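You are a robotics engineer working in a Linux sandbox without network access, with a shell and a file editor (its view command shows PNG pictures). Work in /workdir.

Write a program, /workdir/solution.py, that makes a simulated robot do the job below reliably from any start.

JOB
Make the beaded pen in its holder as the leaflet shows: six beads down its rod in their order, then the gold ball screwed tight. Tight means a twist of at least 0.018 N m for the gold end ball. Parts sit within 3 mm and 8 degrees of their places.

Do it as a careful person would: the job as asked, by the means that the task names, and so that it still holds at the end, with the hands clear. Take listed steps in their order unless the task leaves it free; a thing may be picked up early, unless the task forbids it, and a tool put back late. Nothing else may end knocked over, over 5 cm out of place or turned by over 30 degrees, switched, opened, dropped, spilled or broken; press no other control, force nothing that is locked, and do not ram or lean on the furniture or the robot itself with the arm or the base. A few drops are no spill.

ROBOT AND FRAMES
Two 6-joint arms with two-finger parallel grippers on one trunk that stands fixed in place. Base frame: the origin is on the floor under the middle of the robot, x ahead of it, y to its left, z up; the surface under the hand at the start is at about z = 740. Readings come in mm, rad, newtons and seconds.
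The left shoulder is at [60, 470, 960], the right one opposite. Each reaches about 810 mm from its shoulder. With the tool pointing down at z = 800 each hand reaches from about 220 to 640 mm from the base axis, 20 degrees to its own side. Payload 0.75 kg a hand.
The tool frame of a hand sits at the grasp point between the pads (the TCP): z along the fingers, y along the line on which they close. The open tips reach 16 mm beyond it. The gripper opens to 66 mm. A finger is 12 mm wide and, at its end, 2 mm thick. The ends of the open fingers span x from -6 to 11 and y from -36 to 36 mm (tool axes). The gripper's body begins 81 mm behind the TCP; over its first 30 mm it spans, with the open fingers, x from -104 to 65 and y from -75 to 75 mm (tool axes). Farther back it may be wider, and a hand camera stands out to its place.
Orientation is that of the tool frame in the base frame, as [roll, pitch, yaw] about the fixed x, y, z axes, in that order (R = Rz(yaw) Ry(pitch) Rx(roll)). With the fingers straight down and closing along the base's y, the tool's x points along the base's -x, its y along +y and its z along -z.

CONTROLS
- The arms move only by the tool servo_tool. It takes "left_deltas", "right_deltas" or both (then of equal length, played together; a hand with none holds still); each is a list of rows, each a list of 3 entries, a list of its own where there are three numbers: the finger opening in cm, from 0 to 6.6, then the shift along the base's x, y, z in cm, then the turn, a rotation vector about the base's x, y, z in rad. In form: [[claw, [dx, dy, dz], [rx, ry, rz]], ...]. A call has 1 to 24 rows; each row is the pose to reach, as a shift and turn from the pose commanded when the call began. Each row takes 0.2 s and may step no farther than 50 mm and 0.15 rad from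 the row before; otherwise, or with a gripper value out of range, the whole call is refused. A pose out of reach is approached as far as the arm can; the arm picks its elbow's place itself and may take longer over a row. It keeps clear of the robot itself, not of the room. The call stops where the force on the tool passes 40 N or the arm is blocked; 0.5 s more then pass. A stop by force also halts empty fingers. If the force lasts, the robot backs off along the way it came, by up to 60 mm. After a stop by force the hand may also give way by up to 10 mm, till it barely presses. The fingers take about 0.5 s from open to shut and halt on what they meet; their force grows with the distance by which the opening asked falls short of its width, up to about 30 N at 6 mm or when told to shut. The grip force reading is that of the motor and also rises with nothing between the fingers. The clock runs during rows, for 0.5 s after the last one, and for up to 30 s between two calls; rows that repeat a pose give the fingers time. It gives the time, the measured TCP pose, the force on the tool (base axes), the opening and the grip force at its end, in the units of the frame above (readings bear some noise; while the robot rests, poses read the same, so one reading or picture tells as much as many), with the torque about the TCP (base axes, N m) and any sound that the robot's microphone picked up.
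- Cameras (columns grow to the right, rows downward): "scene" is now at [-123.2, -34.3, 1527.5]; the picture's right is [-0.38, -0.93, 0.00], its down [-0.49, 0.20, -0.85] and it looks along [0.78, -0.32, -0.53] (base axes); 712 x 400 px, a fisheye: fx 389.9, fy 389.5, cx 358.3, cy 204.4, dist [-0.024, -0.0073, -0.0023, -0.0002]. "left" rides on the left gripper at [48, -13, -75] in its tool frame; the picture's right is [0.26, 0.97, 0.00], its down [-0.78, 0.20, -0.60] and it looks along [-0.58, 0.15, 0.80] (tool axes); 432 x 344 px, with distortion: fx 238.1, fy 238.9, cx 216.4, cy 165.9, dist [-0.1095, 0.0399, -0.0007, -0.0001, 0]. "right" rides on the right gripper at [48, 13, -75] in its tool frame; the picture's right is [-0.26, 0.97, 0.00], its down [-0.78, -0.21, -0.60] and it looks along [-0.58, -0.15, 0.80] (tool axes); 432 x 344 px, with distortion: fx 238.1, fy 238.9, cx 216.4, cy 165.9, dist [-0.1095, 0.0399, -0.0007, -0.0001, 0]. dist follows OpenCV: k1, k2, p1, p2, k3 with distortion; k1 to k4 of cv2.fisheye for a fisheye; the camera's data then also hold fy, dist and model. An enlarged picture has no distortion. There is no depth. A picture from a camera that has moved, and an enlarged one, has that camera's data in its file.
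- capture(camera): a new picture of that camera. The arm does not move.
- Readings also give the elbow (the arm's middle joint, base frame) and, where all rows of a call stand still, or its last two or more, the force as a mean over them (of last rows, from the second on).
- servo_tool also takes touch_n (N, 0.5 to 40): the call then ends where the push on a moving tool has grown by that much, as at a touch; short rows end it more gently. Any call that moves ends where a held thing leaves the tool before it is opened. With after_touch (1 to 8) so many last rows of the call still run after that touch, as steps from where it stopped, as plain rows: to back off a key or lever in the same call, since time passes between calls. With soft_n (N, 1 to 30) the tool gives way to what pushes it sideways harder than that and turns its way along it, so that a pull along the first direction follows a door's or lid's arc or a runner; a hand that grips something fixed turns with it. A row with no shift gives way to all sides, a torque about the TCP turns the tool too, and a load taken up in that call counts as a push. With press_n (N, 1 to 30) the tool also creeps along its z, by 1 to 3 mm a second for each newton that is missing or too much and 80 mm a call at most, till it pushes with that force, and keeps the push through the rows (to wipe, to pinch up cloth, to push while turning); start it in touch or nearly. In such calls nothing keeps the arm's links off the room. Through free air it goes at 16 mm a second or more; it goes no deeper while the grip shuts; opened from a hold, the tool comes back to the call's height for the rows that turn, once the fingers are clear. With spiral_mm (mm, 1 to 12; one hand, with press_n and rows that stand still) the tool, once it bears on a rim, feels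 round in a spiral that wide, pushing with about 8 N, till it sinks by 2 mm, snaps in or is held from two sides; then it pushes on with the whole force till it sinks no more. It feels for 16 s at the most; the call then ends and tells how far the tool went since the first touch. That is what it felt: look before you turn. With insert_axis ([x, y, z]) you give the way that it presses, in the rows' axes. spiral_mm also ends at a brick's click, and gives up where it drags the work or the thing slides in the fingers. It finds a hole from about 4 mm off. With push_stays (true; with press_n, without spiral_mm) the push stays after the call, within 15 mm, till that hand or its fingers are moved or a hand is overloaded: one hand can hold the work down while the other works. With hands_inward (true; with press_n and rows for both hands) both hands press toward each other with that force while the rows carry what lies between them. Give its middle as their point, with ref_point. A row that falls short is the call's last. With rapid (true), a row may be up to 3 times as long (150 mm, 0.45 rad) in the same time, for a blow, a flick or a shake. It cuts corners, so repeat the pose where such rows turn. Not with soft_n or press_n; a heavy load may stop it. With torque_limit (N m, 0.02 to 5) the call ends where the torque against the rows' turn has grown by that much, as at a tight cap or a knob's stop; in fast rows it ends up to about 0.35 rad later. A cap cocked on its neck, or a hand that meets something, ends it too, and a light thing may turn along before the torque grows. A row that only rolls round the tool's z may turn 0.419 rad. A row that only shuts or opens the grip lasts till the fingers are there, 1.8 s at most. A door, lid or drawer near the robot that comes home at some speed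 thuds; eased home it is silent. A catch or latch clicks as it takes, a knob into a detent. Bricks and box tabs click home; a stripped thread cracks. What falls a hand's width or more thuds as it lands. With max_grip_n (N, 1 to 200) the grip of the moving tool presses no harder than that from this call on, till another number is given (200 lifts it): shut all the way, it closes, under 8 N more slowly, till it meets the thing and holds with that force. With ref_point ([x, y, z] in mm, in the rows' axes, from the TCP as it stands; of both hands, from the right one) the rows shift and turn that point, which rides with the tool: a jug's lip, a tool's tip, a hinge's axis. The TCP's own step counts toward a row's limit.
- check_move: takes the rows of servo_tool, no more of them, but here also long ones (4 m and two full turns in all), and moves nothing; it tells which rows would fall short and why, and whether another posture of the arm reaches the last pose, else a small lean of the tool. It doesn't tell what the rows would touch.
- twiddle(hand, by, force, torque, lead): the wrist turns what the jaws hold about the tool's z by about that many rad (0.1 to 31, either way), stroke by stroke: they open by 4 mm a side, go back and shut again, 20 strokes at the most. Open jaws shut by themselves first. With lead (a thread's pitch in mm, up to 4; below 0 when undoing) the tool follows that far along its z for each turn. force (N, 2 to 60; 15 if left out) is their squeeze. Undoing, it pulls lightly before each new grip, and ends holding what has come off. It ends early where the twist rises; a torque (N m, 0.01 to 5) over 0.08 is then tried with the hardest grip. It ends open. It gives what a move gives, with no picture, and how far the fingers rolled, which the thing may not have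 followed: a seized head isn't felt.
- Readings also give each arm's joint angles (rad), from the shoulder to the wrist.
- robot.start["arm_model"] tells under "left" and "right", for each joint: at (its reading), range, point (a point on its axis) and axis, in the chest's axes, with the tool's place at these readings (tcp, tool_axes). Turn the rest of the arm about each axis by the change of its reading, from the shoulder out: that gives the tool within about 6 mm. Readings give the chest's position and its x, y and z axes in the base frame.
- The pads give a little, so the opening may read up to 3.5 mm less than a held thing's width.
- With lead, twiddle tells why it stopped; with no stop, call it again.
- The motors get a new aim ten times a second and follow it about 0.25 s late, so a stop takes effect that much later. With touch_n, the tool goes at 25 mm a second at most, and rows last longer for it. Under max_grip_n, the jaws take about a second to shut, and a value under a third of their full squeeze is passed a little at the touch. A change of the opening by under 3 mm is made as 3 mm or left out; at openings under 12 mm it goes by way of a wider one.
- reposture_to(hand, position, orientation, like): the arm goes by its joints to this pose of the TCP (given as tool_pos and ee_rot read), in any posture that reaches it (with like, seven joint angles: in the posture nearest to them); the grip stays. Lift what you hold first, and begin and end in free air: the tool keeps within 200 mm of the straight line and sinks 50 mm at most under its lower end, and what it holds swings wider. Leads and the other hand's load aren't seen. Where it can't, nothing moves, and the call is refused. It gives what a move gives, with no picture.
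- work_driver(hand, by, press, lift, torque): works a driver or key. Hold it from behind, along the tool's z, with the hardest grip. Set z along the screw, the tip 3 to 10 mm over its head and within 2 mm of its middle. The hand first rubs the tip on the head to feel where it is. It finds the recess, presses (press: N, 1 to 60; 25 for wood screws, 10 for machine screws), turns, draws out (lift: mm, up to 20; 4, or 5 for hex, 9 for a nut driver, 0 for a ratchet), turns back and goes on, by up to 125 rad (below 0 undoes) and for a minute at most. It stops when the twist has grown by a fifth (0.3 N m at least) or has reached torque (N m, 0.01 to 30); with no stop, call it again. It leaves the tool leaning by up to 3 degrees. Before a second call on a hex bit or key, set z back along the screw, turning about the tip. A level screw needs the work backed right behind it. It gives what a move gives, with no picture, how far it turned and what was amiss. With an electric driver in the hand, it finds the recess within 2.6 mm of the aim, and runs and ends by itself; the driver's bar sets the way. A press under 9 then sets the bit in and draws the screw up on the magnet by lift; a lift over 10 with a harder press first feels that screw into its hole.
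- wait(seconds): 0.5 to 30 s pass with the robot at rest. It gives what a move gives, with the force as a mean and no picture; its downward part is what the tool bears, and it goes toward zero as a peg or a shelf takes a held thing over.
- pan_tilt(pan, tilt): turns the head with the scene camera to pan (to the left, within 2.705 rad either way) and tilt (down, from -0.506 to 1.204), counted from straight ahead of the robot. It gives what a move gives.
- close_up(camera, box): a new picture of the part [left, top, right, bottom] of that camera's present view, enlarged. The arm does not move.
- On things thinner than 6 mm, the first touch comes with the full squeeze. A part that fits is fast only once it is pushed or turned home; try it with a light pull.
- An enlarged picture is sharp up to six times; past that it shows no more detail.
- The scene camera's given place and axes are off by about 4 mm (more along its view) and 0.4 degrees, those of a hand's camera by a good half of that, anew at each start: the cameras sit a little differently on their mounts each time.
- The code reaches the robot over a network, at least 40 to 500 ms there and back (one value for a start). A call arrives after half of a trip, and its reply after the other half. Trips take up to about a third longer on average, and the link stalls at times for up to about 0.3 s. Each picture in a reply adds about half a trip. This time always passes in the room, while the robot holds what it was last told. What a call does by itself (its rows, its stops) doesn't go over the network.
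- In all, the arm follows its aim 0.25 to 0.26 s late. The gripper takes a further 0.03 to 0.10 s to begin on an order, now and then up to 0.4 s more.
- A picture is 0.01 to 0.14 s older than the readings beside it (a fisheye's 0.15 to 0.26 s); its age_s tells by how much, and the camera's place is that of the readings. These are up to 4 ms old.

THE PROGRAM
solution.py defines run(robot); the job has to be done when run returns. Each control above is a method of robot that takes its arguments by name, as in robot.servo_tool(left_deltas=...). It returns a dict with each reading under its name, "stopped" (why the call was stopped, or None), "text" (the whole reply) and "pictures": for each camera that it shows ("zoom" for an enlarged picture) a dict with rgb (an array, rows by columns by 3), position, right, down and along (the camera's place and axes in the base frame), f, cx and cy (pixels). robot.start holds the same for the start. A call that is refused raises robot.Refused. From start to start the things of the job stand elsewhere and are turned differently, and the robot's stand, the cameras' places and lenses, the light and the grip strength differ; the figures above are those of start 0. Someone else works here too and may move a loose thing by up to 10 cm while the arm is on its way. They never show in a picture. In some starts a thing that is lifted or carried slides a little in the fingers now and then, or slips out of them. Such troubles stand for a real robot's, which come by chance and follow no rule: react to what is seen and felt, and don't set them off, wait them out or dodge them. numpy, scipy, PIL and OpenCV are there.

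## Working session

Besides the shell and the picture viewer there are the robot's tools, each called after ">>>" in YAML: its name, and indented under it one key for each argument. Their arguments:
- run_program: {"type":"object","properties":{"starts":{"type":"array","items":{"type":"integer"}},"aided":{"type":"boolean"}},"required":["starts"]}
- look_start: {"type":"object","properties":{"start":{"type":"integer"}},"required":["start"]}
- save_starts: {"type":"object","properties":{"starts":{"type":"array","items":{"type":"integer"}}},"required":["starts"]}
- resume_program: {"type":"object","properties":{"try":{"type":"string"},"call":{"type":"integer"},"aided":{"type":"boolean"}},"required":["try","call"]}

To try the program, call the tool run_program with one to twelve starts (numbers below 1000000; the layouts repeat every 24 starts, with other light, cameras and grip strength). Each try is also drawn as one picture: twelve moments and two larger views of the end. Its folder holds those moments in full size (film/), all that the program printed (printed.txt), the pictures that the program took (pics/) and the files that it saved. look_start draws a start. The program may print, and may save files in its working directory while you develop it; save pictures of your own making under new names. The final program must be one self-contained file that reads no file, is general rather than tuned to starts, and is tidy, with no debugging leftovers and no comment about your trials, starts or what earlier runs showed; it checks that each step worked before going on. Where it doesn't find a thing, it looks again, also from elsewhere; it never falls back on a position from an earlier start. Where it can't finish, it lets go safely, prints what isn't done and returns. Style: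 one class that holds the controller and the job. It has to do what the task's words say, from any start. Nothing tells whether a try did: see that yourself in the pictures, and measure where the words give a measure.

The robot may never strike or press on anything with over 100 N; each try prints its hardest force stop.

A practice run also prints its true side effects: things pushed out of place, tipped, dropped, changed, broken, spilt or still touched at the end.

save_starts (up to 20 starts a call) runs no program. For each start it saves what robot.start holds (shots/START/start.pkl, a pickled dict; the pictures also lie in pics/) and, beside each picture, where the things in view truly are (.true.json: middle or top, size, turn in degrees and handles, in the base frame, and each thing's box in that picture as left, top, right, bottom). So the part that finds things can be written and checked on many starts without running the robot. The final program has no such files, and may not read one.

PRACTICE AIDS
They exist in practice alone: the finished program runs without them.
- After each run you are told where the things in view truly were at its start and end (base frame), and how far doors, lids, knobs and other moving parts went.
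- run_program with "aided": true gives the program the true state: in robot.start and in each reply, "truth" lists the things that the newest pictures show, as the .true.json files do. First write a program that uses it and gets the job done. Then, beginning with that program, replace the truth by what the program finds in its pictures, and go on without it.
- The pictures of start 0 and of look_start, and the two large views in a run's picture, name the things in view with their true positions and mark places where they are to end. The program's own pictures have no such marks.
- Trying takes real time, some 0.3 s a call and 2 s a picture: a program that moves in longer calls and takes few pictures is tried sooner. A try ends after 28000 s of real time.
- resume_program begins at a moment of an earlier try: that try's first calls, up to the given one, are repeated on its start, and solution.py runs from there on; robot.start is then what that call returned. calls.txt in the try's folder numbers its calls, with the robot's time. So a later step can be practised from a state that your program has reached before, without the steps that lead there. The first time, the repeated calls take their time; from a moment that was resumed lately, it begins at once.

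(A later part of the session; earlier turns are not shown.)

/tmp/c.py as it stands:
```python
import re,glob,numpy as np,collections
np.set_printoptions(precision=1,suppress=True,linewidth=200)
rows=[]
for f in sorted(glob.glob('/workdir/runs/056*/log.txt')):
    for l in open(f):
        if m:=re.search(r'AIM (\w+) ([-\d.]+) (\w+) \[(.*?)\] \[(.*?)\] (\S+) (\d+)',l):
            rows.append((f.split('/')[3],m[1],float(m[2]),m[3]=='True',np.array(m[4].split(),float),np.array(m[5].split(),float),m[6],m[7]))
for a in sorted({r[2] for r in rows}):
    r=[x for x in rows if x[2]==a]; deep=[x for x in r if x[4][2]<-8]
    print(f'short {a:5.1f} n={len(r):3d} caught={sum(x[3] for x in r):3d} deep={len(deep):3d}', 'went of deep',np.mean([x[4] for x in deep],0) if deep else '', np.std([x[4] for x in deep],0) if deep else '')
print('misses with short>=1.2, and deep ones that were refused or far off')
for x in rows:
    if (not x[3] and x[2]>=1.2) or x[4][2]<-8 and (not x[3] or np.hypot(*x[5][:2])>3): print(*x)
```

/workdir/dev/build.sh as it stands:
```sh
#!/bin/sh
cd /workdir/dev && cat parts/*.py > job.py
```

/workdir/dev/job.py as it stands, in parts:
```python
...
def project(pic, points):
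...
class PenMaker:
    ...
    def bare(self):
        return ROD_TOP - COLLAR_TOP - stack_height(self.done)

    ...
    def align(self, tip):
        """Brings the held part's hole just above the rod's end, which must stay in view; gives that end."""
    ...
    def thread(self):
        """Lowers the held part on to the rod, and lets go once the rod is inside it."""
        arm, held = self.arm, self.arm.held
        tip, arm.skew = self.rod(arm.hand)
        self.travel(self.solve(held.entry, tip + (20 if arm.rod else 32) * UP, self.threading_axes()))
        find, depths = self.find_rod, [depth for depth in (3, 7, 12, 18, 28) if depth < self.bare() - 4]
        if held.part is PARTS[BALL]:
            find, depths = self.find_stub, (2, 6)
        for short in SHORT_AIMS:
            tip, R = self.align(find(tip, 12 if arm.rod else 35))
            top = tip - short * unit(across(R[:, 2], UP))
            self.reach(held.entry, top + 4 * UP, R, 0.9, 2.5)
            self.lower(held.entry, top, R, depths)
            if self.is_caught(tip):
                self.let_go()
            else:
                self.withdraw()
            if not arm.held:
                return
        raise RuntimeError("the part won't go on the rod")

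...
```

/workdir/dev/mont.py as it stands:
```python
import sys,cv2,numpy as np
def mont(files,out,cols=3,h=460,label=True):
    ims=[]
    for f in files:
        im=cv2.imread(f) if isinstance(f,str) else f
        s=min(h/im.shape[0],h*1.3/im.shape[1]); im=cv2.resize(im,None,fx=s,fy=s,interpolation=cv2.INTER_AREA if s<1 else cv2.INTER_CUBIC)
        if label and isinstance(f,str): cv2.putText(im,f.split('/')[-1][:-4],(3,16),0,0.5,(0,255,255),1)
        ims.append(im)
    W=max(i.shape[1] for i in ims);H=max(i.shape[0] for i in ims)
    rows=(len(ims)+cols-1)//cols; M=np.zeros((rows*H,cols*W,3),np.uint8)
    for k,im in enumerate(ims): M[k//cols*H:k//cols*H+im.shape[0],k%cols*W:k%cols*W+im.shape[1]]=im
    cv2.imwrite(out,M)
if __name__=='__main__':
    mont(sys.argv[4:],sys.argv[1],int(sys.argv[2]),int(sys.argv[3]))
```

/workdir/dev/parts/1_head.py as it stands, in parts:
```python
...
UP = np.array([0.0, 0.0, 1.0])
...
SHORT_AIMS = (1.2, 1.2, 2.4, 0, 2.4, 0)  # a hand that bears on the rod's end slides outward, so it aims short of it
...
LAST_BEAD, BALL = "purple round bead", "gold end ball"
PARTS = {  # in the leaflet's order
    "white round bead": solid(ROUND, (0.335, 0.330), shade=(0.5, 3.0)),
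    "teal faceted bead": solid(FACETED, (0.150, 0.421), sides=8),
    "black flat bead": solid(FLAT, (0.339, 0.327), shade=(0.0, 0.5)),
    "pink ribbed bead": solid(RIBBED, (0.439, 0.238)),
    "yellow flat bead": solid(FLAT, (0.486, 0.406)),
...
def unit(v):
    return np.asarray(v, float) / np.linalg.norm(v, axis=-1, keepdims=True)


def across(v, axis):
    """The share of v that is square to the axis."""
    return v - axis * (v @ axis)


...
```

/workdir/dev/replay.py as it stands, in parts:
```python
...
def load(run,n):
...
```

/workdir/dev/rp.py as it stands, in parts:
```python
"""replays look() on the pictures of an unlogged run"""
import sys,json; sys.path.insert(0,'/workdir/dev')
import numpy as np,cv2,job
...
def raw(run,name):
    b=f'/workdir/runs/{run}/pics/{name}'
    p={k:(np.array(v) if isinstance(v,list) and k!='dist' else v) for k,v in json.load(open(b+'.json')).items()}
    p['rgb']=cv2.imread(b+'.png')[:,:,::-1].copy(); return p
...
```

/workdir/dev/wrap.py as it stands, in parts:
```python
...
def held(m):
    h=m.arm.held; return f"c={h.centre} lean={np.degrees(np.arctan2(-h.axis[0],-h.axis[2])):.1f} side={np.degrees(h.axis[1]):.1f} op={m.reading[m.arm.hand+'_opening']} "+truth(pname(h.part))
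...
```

>>> run_program:
  starts: [254,257,41,65,31,40]
  aided: true

```text
start 254: the program ran to its end; ended at 489 s after 373 calls; force stops 0; side effects: none; picture: runs/057_start254/film.png
truly, at the start (base frame, mm): white round bead middle [410.0, 124.0, 748.0], turned 125.0 degrees; teal faceted bead middle [538.0, 146.0, 752.0], turned -180.0 degrees; black flat bead middle [569.0, -78.0, 763.0], turned -57.0 degrees; pink ribbed bead middle [405.0, 175.0, 751.0], turned 64.0 degrees; yellow flat bead middle [507.0, -86.0, 763.0], turned -57.0 degrees; purple round bead middle [451.0, 49.0, 748.0], turned -35.0 degrees; gold end ball middle [573.0, 146.0, 748.0], turned -121.0 degrees; bead board middle [560.0, -116.0, 752.0], turned -57.0 degrees; red round bead middle [566.0, -177.0, 766.0], turned -57.0 degrees; pink pen blank middle [525.0, 110.0, 829.0], turned -90.0 degrees; green ribbed bead middle [598.0, -124.0, 769.0], turned -57.0 degrees
truly, at the end (base frame, mm): white round bead middle [525.0, 110.0, 825.0], turned 13.0 degrees; teal faceted bead middle [525.0, 111.0, 841.0], turned -105.0 degrees; black flat bead middle [524.0, 111.0, 853.0], turned 96.0 degrees; pink ribbed bead middle [524.0, 111.0, 869.0], turned -61.0 degrees; yellow flat bead middle [524.0, 111.0, 885.0], turned -45.0 degrees; purple round bead middle [525.0, 111.0, 898.0], turned -26.0 degrees; gold end ball middle [524.0, 111.0, 919.0], turned -56.0 degrees; blue faceted bead middle [553.0, 322.0, 765.0], turned -90.0 degrees; brown supply box middle [610.0, -390.0, 767.0], turned -94.0 degrees; bead board middle [525.0, 295.0, 752.0], turned -90.0 degrees; white supply box middle [600.0, 610.0, 767.0], turned -87.0 degrees
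Setback: the part is no longer where it was seen
calls 373 t 484 cpu 91

start 257: the program ran to its end; ended at 499 s after 418 calls; force stops 0; side effects: none; picture: runs/057_start257/film.png
truly, at the start (base frame, mm): white round bead middle [590.0, -112.0, 748.0], turned 110.0 degrees; teal faceted bead middle [381.0, -47.0, 747.0], turned -34.0 degrees; black flat bead middle [494.0, -65.0, 763.0], turned -90.0 degrees; pink ribbed bead middle [599.0, 81.0, 751.0], turned 49.0 degrees; yellow flat bead middle [438.0, -39.0, 763.0], turned -90.0 degrees; purple round bead middle [487.0, 217.0, 748.0], turned 156.0 degrees; gold end ball middle [551.0, 126.0, 748.0], turned 9.0 degrees; pink pen blank middle [475.0, 60.0, 829.0], turned -90.0 degrees; red round bead middle [439.0, -147.0, 766.0], turned -90.0 degrees; green ribbed bead middle [495.0, -119.0, 769.0], turned -90.0 degrees; bead board middle [467.0, -92.0, 752.0], turned -90.0 degrees; bead board middle [549.0, 259.0, 752.0], turned -84.0 degrees; blue faceted bead middle [574.0, 289.0, 765.0], turned -84.0 degrees
truly, at the end (base frame, mm): white round bead middle [475.0, 60.0, 825.0], turned 80.0 degrees; teal faceted bead middle [474.0, 60.0, 841.0], turned -18.0 degrees; black flat bead middle [474.0, 61.0, 853.0], turned -7.0 degrees; pink ribbed bead middle [474.0, 61.0, 869.0], turned 70.0 degrees; yellow flat bead middle [473.0, 61.0, 885.0], turned -108.0 degrees; purple round bead middle [473.0, 61.0, 898.0], turned -61.0 degrees; gold end ball middle [474.0, 61.0, 919.0], turned 12.0 degrees; brown supply box middle [560.0, -440.0, 767.0], turned -94.0 degrees; blue faceted bead middle [574.0, 289.0, 765.0], turned -84.0 degrees; white supply box middle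 [550.0, 560.0, 767.0], turned -87.0 degrees; bead board middle [549.0, 259.0, 752.0], turned -84.0 degrees
Setback: the purple round bead isn't where it seemed to be
calls 418 t 494 cpu 92

start 41: the program ran to its end; ended at 472 s after 351 calls; force stops 0; side effects: none; picture: runs/057_start41/film.png
truly, at the start (base frame, mm): white round bead middle [590.0, -112.0, 748.0], turned 110.0 degrees; teal faceted bead middle [381.0, -47.0, 747.0], turned -34.0 degrees; black flat bead middle [494.0, -65.0, 763.0], turned -90.0 degrees; pink ribbed bead middle [599.0, 81.0, 751.0], turned 49.0 degrees; yellow flat bead middle [438.0, -39.0, 763.0], turned -90.0 degrees; purple round bead middle [487.0, 217.0, 748.0], turned 156.0 degrees; gold end ball middle [551.0, 126.0, 748.0], turned 9.0 degrees; red round bead middle [439.0, -147.0, 766.0], turned -90.0 degrees; green ribbed bead middle [495.0, -119.0, 769.0], turned -90.0 degrees; bead board middle [467.0, -92.0, 752.0], turned -90.0 degrees; pink pen blank middle [475.0, 60.0, 829.0], turned -90.0 degrees; bead board middle [549.0, 259.0, 752.0], turned -84.0 degrees; blue faceted bead middle [574.0, 289.0, 765.0], turned -84.0 degrees; brown supply box middle [560.0, -440.0, 767.0], turned -94.0 degrees
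truly, at the end (base frame, mm): white round bead middle [475.0, 60.0, 825.0], turned 88.0 degrees; teal faceted bead middle [475.0, 60.0, 841.0], turned -26.0 degrees; black flat bead middle [475.0, 60.0, 853.0], turned -22.0 degrees; pink ribbed bead middle [475.0, 60.0, 869.0], turned 68.0 degrees; yellow flat bead middle [475.0, 60.0, 885.0], turned -116.0 degrees; purple round bead middle [475.0, 60.0, 898.0], turned 106.0 degrees; gold end ball middle [476.0, 60.0, 919.0], turned 19.0 degrees; brown supply box middle [560.0, -440.0, 767.0], turned -94.0 degrees; blue faceted bead middle [574.0, 289.0, 765.0], turned -84.0 degrees; white supply box middle [550.0, 560.0, 767.0], turned -87.0 degrees; bead board middle [549.0, 259.0, 752.0], turned -84.0 degrees; red round bead middle [436.0, -147.0, 766.0], turned -90.0 degrees
calls 351 t 466 cpu 78

start 65: the program ran to its end; ended at 494 s after 377 calls; force stops 0; side effects: none; picture: runs/057_start65/film.png
truly, at the start (base frame, mm): white round bead middle [590.0, -112.0, 748.0], turned 110.0 degrees; teal faceted bead middle [381.0, -47.0, 747.0], turned -34.0 degrees; pink ribbed bead middle [599.0, 81.0, 751.0], turned 49.0 degrees; yellow flat bead middle [438.0, -39.0, 763.0], turned -90.0 degrees; purple round bead middle [487.0, 217.0, 748.0], turned 156.0 degrees; gold end ball middle [551.0, 126.0, 748.0], turned 9.0 degrees; red round bead middle [439.0, -147.0, 766.0], turned -90.0 degrees; green ribbed bead middle [495.0, -119.0, 769.0], turned -90.0 degrees; bead board middle [467.0, -92.0, 752.0], turned -90.0 degrees; pink pen blank middle [475.0, 60.0, 829.0], turned -90.0 degrees; brown supply box middle [560.0, -440.0, 767.0], turned -94.0 degrees
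truly, at the end (base frame, mm): white round bead middle [475.0, 59.0, 825.0], turned 86.0 degrees; teal faceted bead middle [475.0, 60.0, 841.0], turned -18.0 degrees; black flat bead middle [475.0, 60.0, 853.0], turned -88.0 degrees; pink ribbed bead middle [475.0, 60.0, 869.0], turned 19.0 degrees; yellow flat bead middle [475.0, 59.0, 885.0], turned -102.0 degrees; purple round bead middle [475.0, 59.0, 898.0], turned 115.0 degrees; gold end ball middle [475.0, 60.0, 919.0], turned 55.0 degrees; brown supply box middle [560.0, -440.0, 767.0], turned -94.0 degrees; blue faceted bead middle [574.0, 289.0, 765.0], turned -84.0 degrees; white supply box middle [550.0, 560.0, 767.0], turned -87.0 degrees; bead board middle [549.0, 259.0, 752.0], turned -84.0 degrees
Setback: the gold end ball isn't where it seemed to be
calls 377 t 489 cpu 87

start 31: the program ran to its end; ended at 610 s after 490 calls; force stops 0; side effects: none; picture: runs/057_start31/film.png
truly, at the start (base frame, mm): white round bead middle [559.0, -213.0, 748.0], turned -66.0 degrees; teal faceted bead middle [567.0, 53.0, 747.0], turned -125.0 degrees; black flat bead middle [427.0, -262.0, 763.0], turned -64.0 degrees; pink ribbed bead middle [599.0, -107.0, 751.0], turned -178.0 degrees; yellow flat bead middle [364.0, -262.0, 763.0], turned -64.0 degrees; purple round bead middle [380.0, 165.0, 748.0], turned 60.0 degrees; gold end ball middle [455.0, 162.0, 748.0], turned -90.0 degrees; bead board middle [475.0, 45.0, 752.0], turned -90.0 degrees; blue faceted bead middle [503.0, 72.0, 765.0], turned -90.0 degrees; pink pen blank middle [475.0, -140.0, 829.0], turned -90.0 degrees; red round bead middle [412.0, -359.0, 766.0], turned -64.0 degrees; green ribbed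 bead middle [451.0, -310.0, 769.0], turned -64.0 degrees; bead board middle [413.0, -298.0, 752.0], turned -64.0 degrees
truly, at the end (base frame, mm): white round bead middle [475.0, -140.0, 825.0], turned -70.0 degrees; teal faceted bead middle [476.0, -140.0, 841.0], turned -25.0 degrees; black flat bead middle [476.0, -140.0, 853.0], turned -150.0 degrees; pink ribbed bead middle [476.0, -140.0, 869.0], turned -157.0 degrees; yellow flat bead middle [476.0, -140.0, 885.0], turned 138.0 degrees; purple round bead middle [476.0, -140.0, 898.0], turned 15.0 degrees; gold end ball middle [477.0, -140.0, 919.0], turned 109.0 degrees; green ribbed bead middle [449.0, -311.0, 769.0], turned -63.0 degrees; white supply box middle [550.0, 360.0, 767.0], turned -87.0 degrees; bead board middle [412.0, -299.0, 752.0], turned -63.0 degrees; pink pen blank middle [476.0, -140.0, 829.0], turned -90.0 degrees; brown supply box middle [560.0, -640.0, 767.0], turned -94.0 degrees
Setback: the pink ribbed bead isn't where it seemed to be
calls 490 t 606 cpu 98

start 40: the program ran to its end; ended at 685 s after 418 calls; force stops 0; side effects: none; picture: runs/057_start40/film.png
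truly, at the start (base frame, mm): white round bead middle [545.0, 170.0, 748.0], turned 117.0 degrees; teal faceted bead middle [541.0, 237.0, 747.0], turned 178.0 degrees; black flat bead middle [422.0, -17.0, 763.0], turned -118.0 degrees; pink ribbed bead middle [448.0, 485.0, 751.0], turned -117.0 degrees; yellow flat bead middle [386.0, 33.0, 763.0], turned -118.0 degrees; gold end ball middle [442.0, 102.0, 748.0], turned 89.0 degrees; red round bead middle [335.0, -62.0, 766.0], turned -118.0 degrees; green ribbed bead middle [397.0, -65.0, 769.0], turned -118.0 degrees; pink pen blank middle [475.0, 160.0, 829.0], turned -90.0 degrees; bead board middle [385.0, -28.0, 752.0], turned -118.0 degrees; bead board middle [521.0, 345.0, 752.0], turned -110.0 degrees; blue faceted bead middle [556.0, 361.0, 765.0], turned -110.0 degrees
truly, at the end (base frame, mm): white round bead middle [475.0, 160.0, 825.0], turned 149.0 degrees; teal faceted bead middle [475.0, 160.0, 841.0], turned -166.0 degrees; black flat bead middle [475.0, 161.0, 854.0], turned -121.0 degrees; pink ribbed bead middle [471.0, 161.0, 869.0], turned 36.0 degrees; yellow flat bead middle [475.0, 160.0, 885.0], turned -104.0 degrees; purple round bead middle [474.0, 161.0, 898.0], turned 121.0 degrees; gold end ball middle [474.0, 161.0, 919.0], turned -16.0 degrees; blue faceted bead middle [556.0, 361.0, 765.0], turned -110.0 degrees; brown supply box middle [560.0, -340.0, 767.0], turned -94.0 degrees; bead board middle [521.0, 345.0, 752.0], turned -110.0 degrees; pink pen blank middle [475.0, 160.0, 829.0], turned -91.0 degrees
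calls 418 t 679 cpu 92
```

```bash
cd /workdir; sed -i 's#runs/056\*#runs/057*#' /tmp/c.py; grep -h "AIM gold" runs/057_start*/log.txt | cut -c14-100; echo; grep -h "AIM" runs/057_start*/log.txt | grep -v gold | awk '{print $4,$5,$6}' | sort | uniq -c; awk '/> put_on . pink/{f=1} /> put_on . yellow/{f=0} f' runs/057_start40/log.txt | grep -v "move err\|rod #" | cut -c1-200 | tail -22; grep -o "pink@[0-9]*:\[47[0-9.]*, 16[0-9.]*, 8[5-9][0-9.]*\] t[0-9]*" runs/057_start40/log.txt | uniq
```

```text
 AIM gold 1.2 True [0.3 0.6 -2.1] [0.6 -0.8 21.0] 1 104
 AIM gold 0.0 False [3.4 -1.3 0.1] [0.7 -2.1 23.0] 1 107
 AIM gold 1.2 True [1.0 0.7 -1.8] [0.0 0.0 21.0] 1 113
 AIM gold 1.2 False [0.3 -1.0 -1.4] [-2.7 -1.7 22.0] 1 102
 AIM gold 0.0 True [0.3 -0.4 -2.7] [0.0 0.0 21.0] 1 108
 AIM gold 2.4 False [-0.8 -0.4 -1.7] [-2.8 -0.2 22.0] 1 114
 AIM gold 0.0 False [1.3 -1.2 -1.4] [-0.6 -2.1 22.0] 1 120
 AIM gold 1.2 False [1.5 -1.7 -1.9] [-1.3 -1.5 22.0] 2 126
 AIM gold 1.2 True [0.7 -0.6 -2.8] [0.0 0.0 21.0] 1 132
 AIM gold 0.0 True [2.0 2.3 -2.0] [0.0 0.0 21.0] 1 99
 AIM gold 2.4 True [0.8 0.7 0.1] [0.0 0.0 21.0] 1 105
 AIM gold 2.4 True [0.4 1.2 -2.4] [0.0 0.0 21.0] 1 94
 AIM gold 0.0 True [2.6 1.2 -2.0] [0.7 0.7 21.0] 1 98

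      6 black 1.2 True
      6 pink 1.2 True
      2 purple 1.2 False
     17 purple 1.2 True
      6 teal 1.2 True
      6 white 1.2 True
      6 yellow 1.2 True
 173  278.8    track #41 pink d=[0.3 1.3 -0.1] tool=[4.3 -1.9 9.8] axis=[-0.2 3.5]+ sc=0.70 hole=0.92 0.1s
 174  281.6   = set_fingers 0 -> 23.4 F=[-0.6 0.7 -0.4] M=-0.056
 174  281.6   > lift l
 177  285.0   track #42 pink d=[0.7 -0.2 1.0] tool=[3.6 0.0 11.3] axis=[0.1 3.4]+ sc=0.78 hole=0.93 0.1s
 177  285.0   = inspect c=[3.6 0.0 11.3] lean=33.0 side=-3.7 op=23.4 pink@177:[445.0, 484.0, 791.0] t0 y-117
 177  285.0  > thread l
 180  295.4   > find_rod l [474.9 166.9 912.1] 12
 184  299.8    locate [478.2 167.2 912.3] d=[3.3 0.3 0.2] axis=[0.4 0.0] misfit=1.9
 185  302.3   = find_rod [478.5 167.2 912.4] skew=[3.3 -3.0 -0.0]
 185  302.3   > align l [478.5 167.2 912.4]
 188  305.0    track #45 pink d=[-0.0 0.0 -0.0] tool=[3.6 0.0 11.3] axis=[-0.1 0.0]+ sc=0.78 hole=0.72 0.1s
 188  305.0    = inspect c=[3.6 0.0 11.3] lean=32.7 side=-3.7 op=23.4 pink@188:[475.0, 160.0, 928.0] t1 y43
 188  305.0   = align tip=[479.1 167.1 913.1] off=[-1.2 1.5 6.7] elbow=1.745 pink@188:[475.0, 160.0, 829.0] t0 y-90 pink@188:[475.0, 160.0, 928.0] t1 y43
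 189  307.3   > lower l [9.3 0.7 20.1] [478.2 167.9 913.1] R [3, 7, 12, 18, 28]
 194  315.5   = lower went=[0.8 -1.0 -26.7] F=[-0.3 0.2 1.4] tip=[476.9 167.8 890.4]
 195  315.5   track #47 pink d=[-0.0 0.0 0.0] tool=[3.7 0.0 11.3] axis=[-0.8 0.2]+ sc=0.72 hole=0.68 0.1s
 195  315.5   = inspect c=[3.7 0.0 11.3] lean=32.4 side=-3.8 op=23.4 pink@195:[474.0, 158.0, 894.0] t1 y42
 195  315.5   = is_caught True went=[-0.1 -0.2 -26.6]
 195  315.5   AIM pink 1.2 True [-0.1 -0.2 -26.6] [-0.1 -1.4 65.0] 1 47
 197  318.7   = set_fingers 38.1 -> 38.4 F=[-0.8 0.2 -1.7] M=0.044
 201  322.8  = survey pen=[482.0 156.0] boards=[([532.0, 342.0], -20), ([392.0, -30.0], -28)] gree[404 -67 768]0.79 red [342 -65 766]0.77 blue[567 357 766]0.76 yell[394 30 763]0.70 purp[616 438 748]0.
 202  322.8  = is_on pink True pink@202:[475.0, 159.0, 869.0] t1 y40
```

View /workdir/runs/057_start40/film.png

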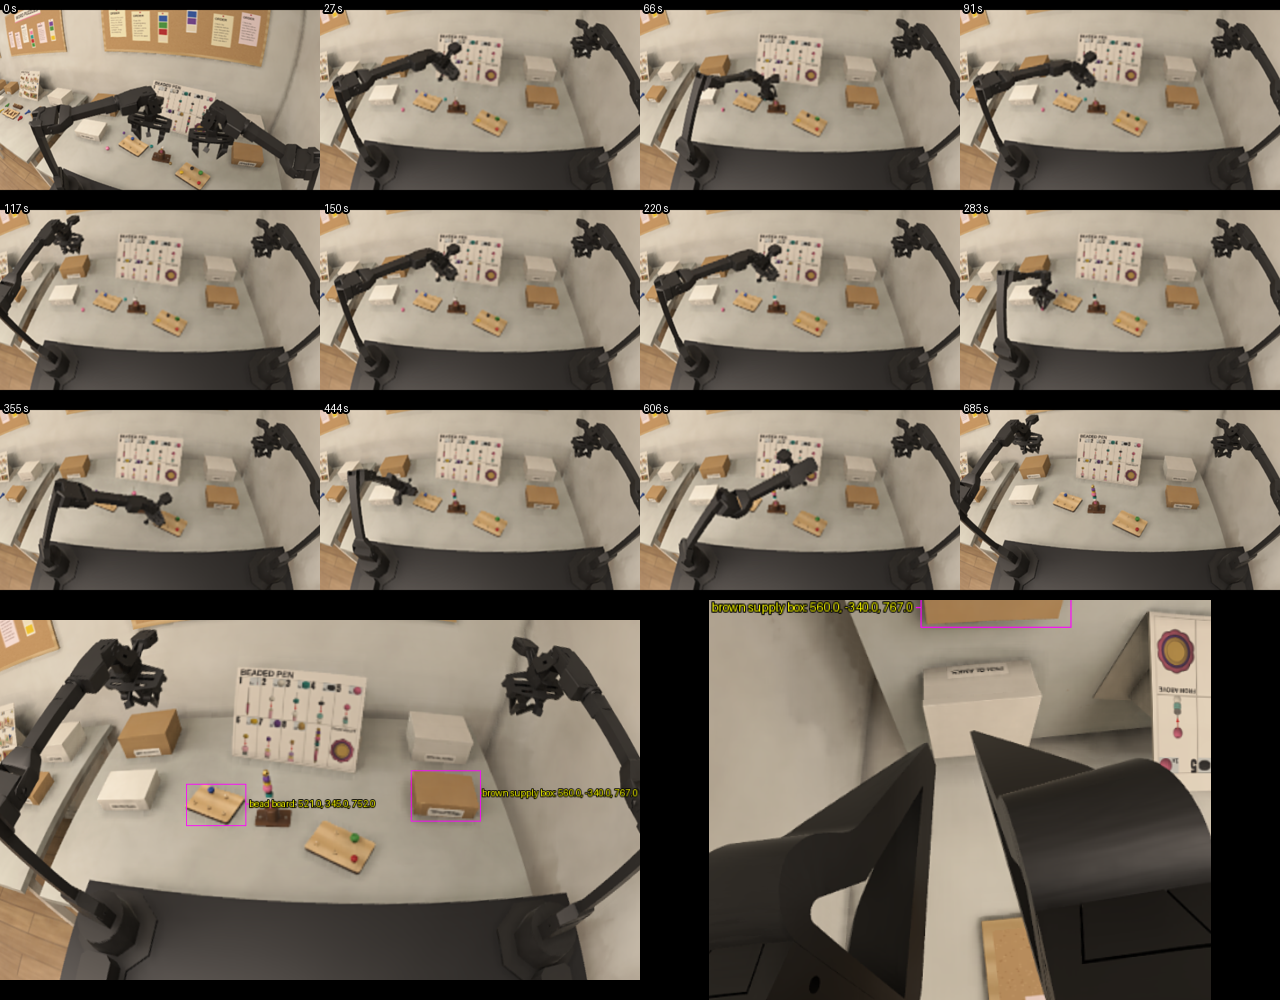

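```bash
cd /workdir; grep -H "AIM purple" runs/057_start*/log.txt | grep False | cut -c1-140; awk '/> put_on . yellow/{f=1} f' runs/057_start40/log.txt | grep -E "AIM|= lower|> withdraw|put_on|STOPPED|is_on" | cut -c1-150; ls runs/057_start40/pics | grep png | tail -42 | tr '\n' ' '; ls runs/057_start40/dbg/*.jpg | awk -F/ '{print $NF}' | sed -n '48,125p' | grep -v rod | tr '\n' ' '
```

```text
runs/057_start257/log.txt: 335  401.3   AIM purple 1.2 False [2.6 0.6 -0.4] [-0.7 -0.7 92.0] 1 92
runs/057_start40/log.txt: 336  553.9   AIM purple 1.2 False [1.7 1.7 -0.2] [-0.7 -0.7 92.0] 1 85
 202  322.8 > put_on l yellow flat bead
 204  322.8  = is_on yell False yell@204:[383.0, 32.0, 763.0] t0 y-118
 243  389.4   = lower went=[0.9 0.6 -26.1] F=[0.4 -1.3 1.9] tip=[473.6 166.9 883.8]
 244  389.4   AIM yellow 1.2 True [-1.1 1.0 -26.0] [-0.1 -1.4 61.0] 1 65
 251  396.8  = is_on yell True yell@251:[474.0, 160.0, 885.0] t1 y-109
 251  396.8 > put_on l purple round bead
 253  396.8  = is_on purp False purp@252:[605.0, 442.0, 749.0] t90 y-104
 287  473.8   = lower went=[-0.8 -1.6 -38.9] F=[-4.6 3.7 11.7] tip=[329.3 98.3 738.1]
 293  481.8  = is_on purp False purp@293:[333.0, 87.0, 748.0] t0 y-147
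 318  529.8   = lower went=[0.3 0.3 -17.1] F=[-0.1 -0.1 1.8] tip=[474.9 168.4 898.8]
 319  529.8   AIM purple 1.2 True [-1.1 0.3 -17.2] [-0.8 -2.1 75.0] 1 80
 319  529.8   > withdraw l
 335  553.9   = lower went=[3.4 -0.8 -0.2] F=[-1.8 0.4 8.6] tip=[478.1 169.0 915.3]
 336  553.9   AIM purple 1.2 False [1.7 1.7 -0.2] [-0.7 -0.7 92.0] 1 85
 336  553.9   > withdraw l
 355  583.3   = lower went=[1.3 -1.4 -18.5] F=[0.4 -0.5 1.6] tip=[479.6 167.1 897.2]
 356  583.3   AIM purple 1.2 True [0.5 0.1 -18.5] [0.7 0.7 73.0] 1 90
 363  590.8  = is_on purp True purp@363:[476.0, 158.0, 898.0] t1 y91
 363  590.8 > put_on l gold end ball
 365  590.8  = is_on gold False gold@365:[442.0, 102.0, 748.0] t0 y89
 393  648.2   = lower went=[3.2 0.4 -1.8] F=[-0.1 -0.2 6.3] tip=[482.3 170.1 913.4]
 394  648.2   AIM gold 0.0 True [2.0 2.3 -2.0] [0.0 0.0 21.0] 1 99
 394  648.2   > withdraw l
 405  663.0   = lower went=[2.7 -1.3 -0.2] F=[-2.3 1.0 8.4] tip=[481.2 171.9 915.0]
 406  663.0   AIM gold 2.4 True [0.8 0.7 0.1] [0.0 0.0 21.0] 1 105
 406  663.0   > withdraw l
 411  672.2    = lower went=[2.8 -0.7 -22.0] F=[-0.7 0.7 7.3] tip=[483.9 171.2 913.2]
 418  679.0  = is_on gold True gold@418:[474.0, 161.0, 919.0] t0 y-16
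308_zoom.png 313_zoom.png 332_zoom.png 333_zoom.png 337_zoom.png 339_zoom.png 341_zoom.png 345_zoom.png 349_zoom.png 351_zoom.png 355_zoom.png 361_zoom.png 364_zoom.png 366_zoom.png 375_zoom.png 379_zoom.png 382_zoom.png 384_zoom.png 390_zoom.png 400_zoom.png 405_zoom.png 406_zoom.png 407_zoom.png 408_zoom.png 409_zoom.png 413_zoom.png 415_zoom.png 420_zoom.png 424_zoom.png 427_zoom.png 430_zoom.png 431_zoom.png 440_zoom.png 442_zoom.png 443_zoom.png 445_zoom.png 446_zoom.png 452_zoom.png 454_zoom.png 463_zoom.png 464_zoom.png 465_zoom.png 065_244_track_yell.jpg 066_256_recog_purp.jpg 067_260_recog_purp.jpg 068_263_track_purp.jpg 069_270_track_purp.jpg 070_274_track_purp.jpg 071_274_recog_purp.jpg 072_296_recog_purp.jpg 073_298_track_purp.jpg 074_300_track_purp.jpg 075_304_track_purp.jpg 078_313_track_purp.jpg 080_319_track_purp.jpg 083_332_track_purp.jpg 085_336_track_purp.jpg 088_347_track_purp.jpg 090_356_track_purp.jpg 091_368_recog_gold.jpg 092_370_track_gold.jpg 093_375_track_gold.jpg 094_379_track_gold.jpg 095_382_track_purp.jpg 096_385_track_gold.jpg 097_386_track_purp.jpg 098_394_track_gold.jpg 099_394_track_purp.jpg 100_396_track_purp.jpg 101_397_track_purp.jpg 102_399_track_gold.jpg 103_400_track_purp.jpg 104_406_track_gold.jpg 105_406_track_purp.jpg 106_408_track_purp.jpg 
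```

```bash
cd /workdir; cat > /tmp/d.py <<'E'
import sys,glob,json; sys.path.insert(0,'/workdir/dev')
from rp import *
from mont import mont
run='057_start40'; ims=[]
c=np.array([482,156,872.])
for f in sorted(glob.glob(f'runs/{run}/pics/*_zoom.json')):
    n=f.split('/')[-1][:-5]; j=json.load(open(f))
    if int(n[:3])<200 or j['position'][2]<1400: continue
    p=raw(run,n); u=project(p,c); s=p['f']/np.linalg.norm(c-p['position'])
    if s<2 or not (0<u[0]<700 and 0<u[1]<700): continue
    im=cv2.getRectSubPix(p['rgb'][:,:,::-1].copy(),(int(56*s),int(110*s)),tuple(map(float,u)))
    im=cv2.resize(im,(224,440),interpolation=cv2.INTER_CUBIC); cv2.putText(im,n[:3],(3,16),0,0.5,(0,255,255),1); ims.append(im)
print(len(ims)); mont(ims,'/tmp/m5.png',8,440)
E
python3 /tmp/d.py; P=runs/057_start40/pics; python3 dev/mont.py /tmp/m6.png 5 255 $(for n in 345 349 361 364 382 390 400 430 442 452; do echo $P/${n}_zoom.png; done)
```

```text
4
```

View /tmp/m5.png

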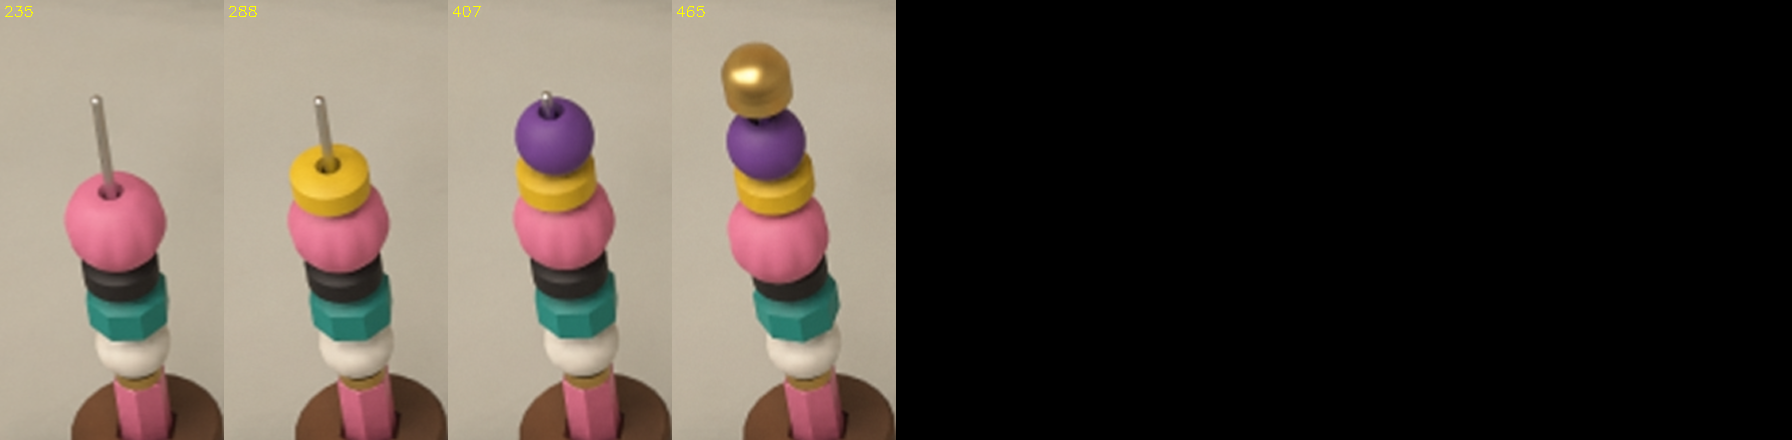

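```bash
cd /workdir; python3 - <<'E'
p='dev/parts/3_job.py'; s=open(p).read()
a='''        find, depths = self.find_rod, [depth for depth in (3, 7, 12, 18, 28) if depth < self.bare() - 4]
        if held.part is PARTS[BALL]:
            find, depths = self.find_stub, (2, 6)
        for short in SHORT_AIMS:
            tip, R = self.align(find(tip, 12 if arm.rod else 35))
            top = tip - short * unit(across(R[:, 2], UP))
'''
b='''        find, short, depths = self.find_rod, SHORT_AIM, [d for d in (3, 7, 12, 18, 28) if d < self.bare() - 4]
        if held.part is PARTS[BALL]:
            find, short, depths = self.find_stub, 0, (2, 6)
        for more in (0, 0, 1.2, -1.2, 1.2, -1.2):
            tip, R = self.align(find(tip, 12 if arm.rod else 35))
            top = tip - (short + more) * unit(across(R[:, 2], UP))
'''
assert a in s; open(p,'w').write(s.replace(a,b))
p='dev/parts/1_head.py'; s=open(p).read()
import re
s=re.sub(r"SHORT_AIMS = .*\n","SHORT_AIM = 1.2  # a hand slides outward as a bead bears on the rod's end, so it aims this far short of it\n",s)
open(p,'w').write(s)
E
sh dev/build.sh; cp dev/job.py solution.py; cp dev/job.py dev/job_058.py; diff solution.py dev/job_054.py; awk 'length>120' solution.py | wc -l; python3 -c "import solution"; rm -rf __pycache__
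```

```text
31d30
< SHORT_AIM = 1.2  # a hand slides outward as a bead bears on the rod's end, so it aims this far short of it
1242c1241
<         return np.linalg.norm(went[:2]) < 3.3 and went[2] < -8
---
>         return np.linalg.norm(went[:2]) < 4.5 and went[2] < -8
1258c1257
<         find, short, depths = self.find_rod, SHORT_AIM, [d for d in (3, 7, 12, 18, 28) if d < self.bare() - 4]
---
>         find, depths = self.find_rod, np.linspace(3, min(self.bare() - 5, 30), 4)
1260,1261c1259,1260
<             find, short, depths = self.find_stub, 0, (2, 6)
<         for more in (0, 0, 1.2, -1.2, 1.2, -1.2):
---
>             find, depths = self.find_stub, (2, 6)
>         for ahead in (0, 0, 0, 1.7, -1.7, 0):
1263c1262
<             top = tip - (short + more) * unit(across(R[:, 2], UP))
---
>             top = tip + ahead * unit(across(R[:, 2], UP))
0
```

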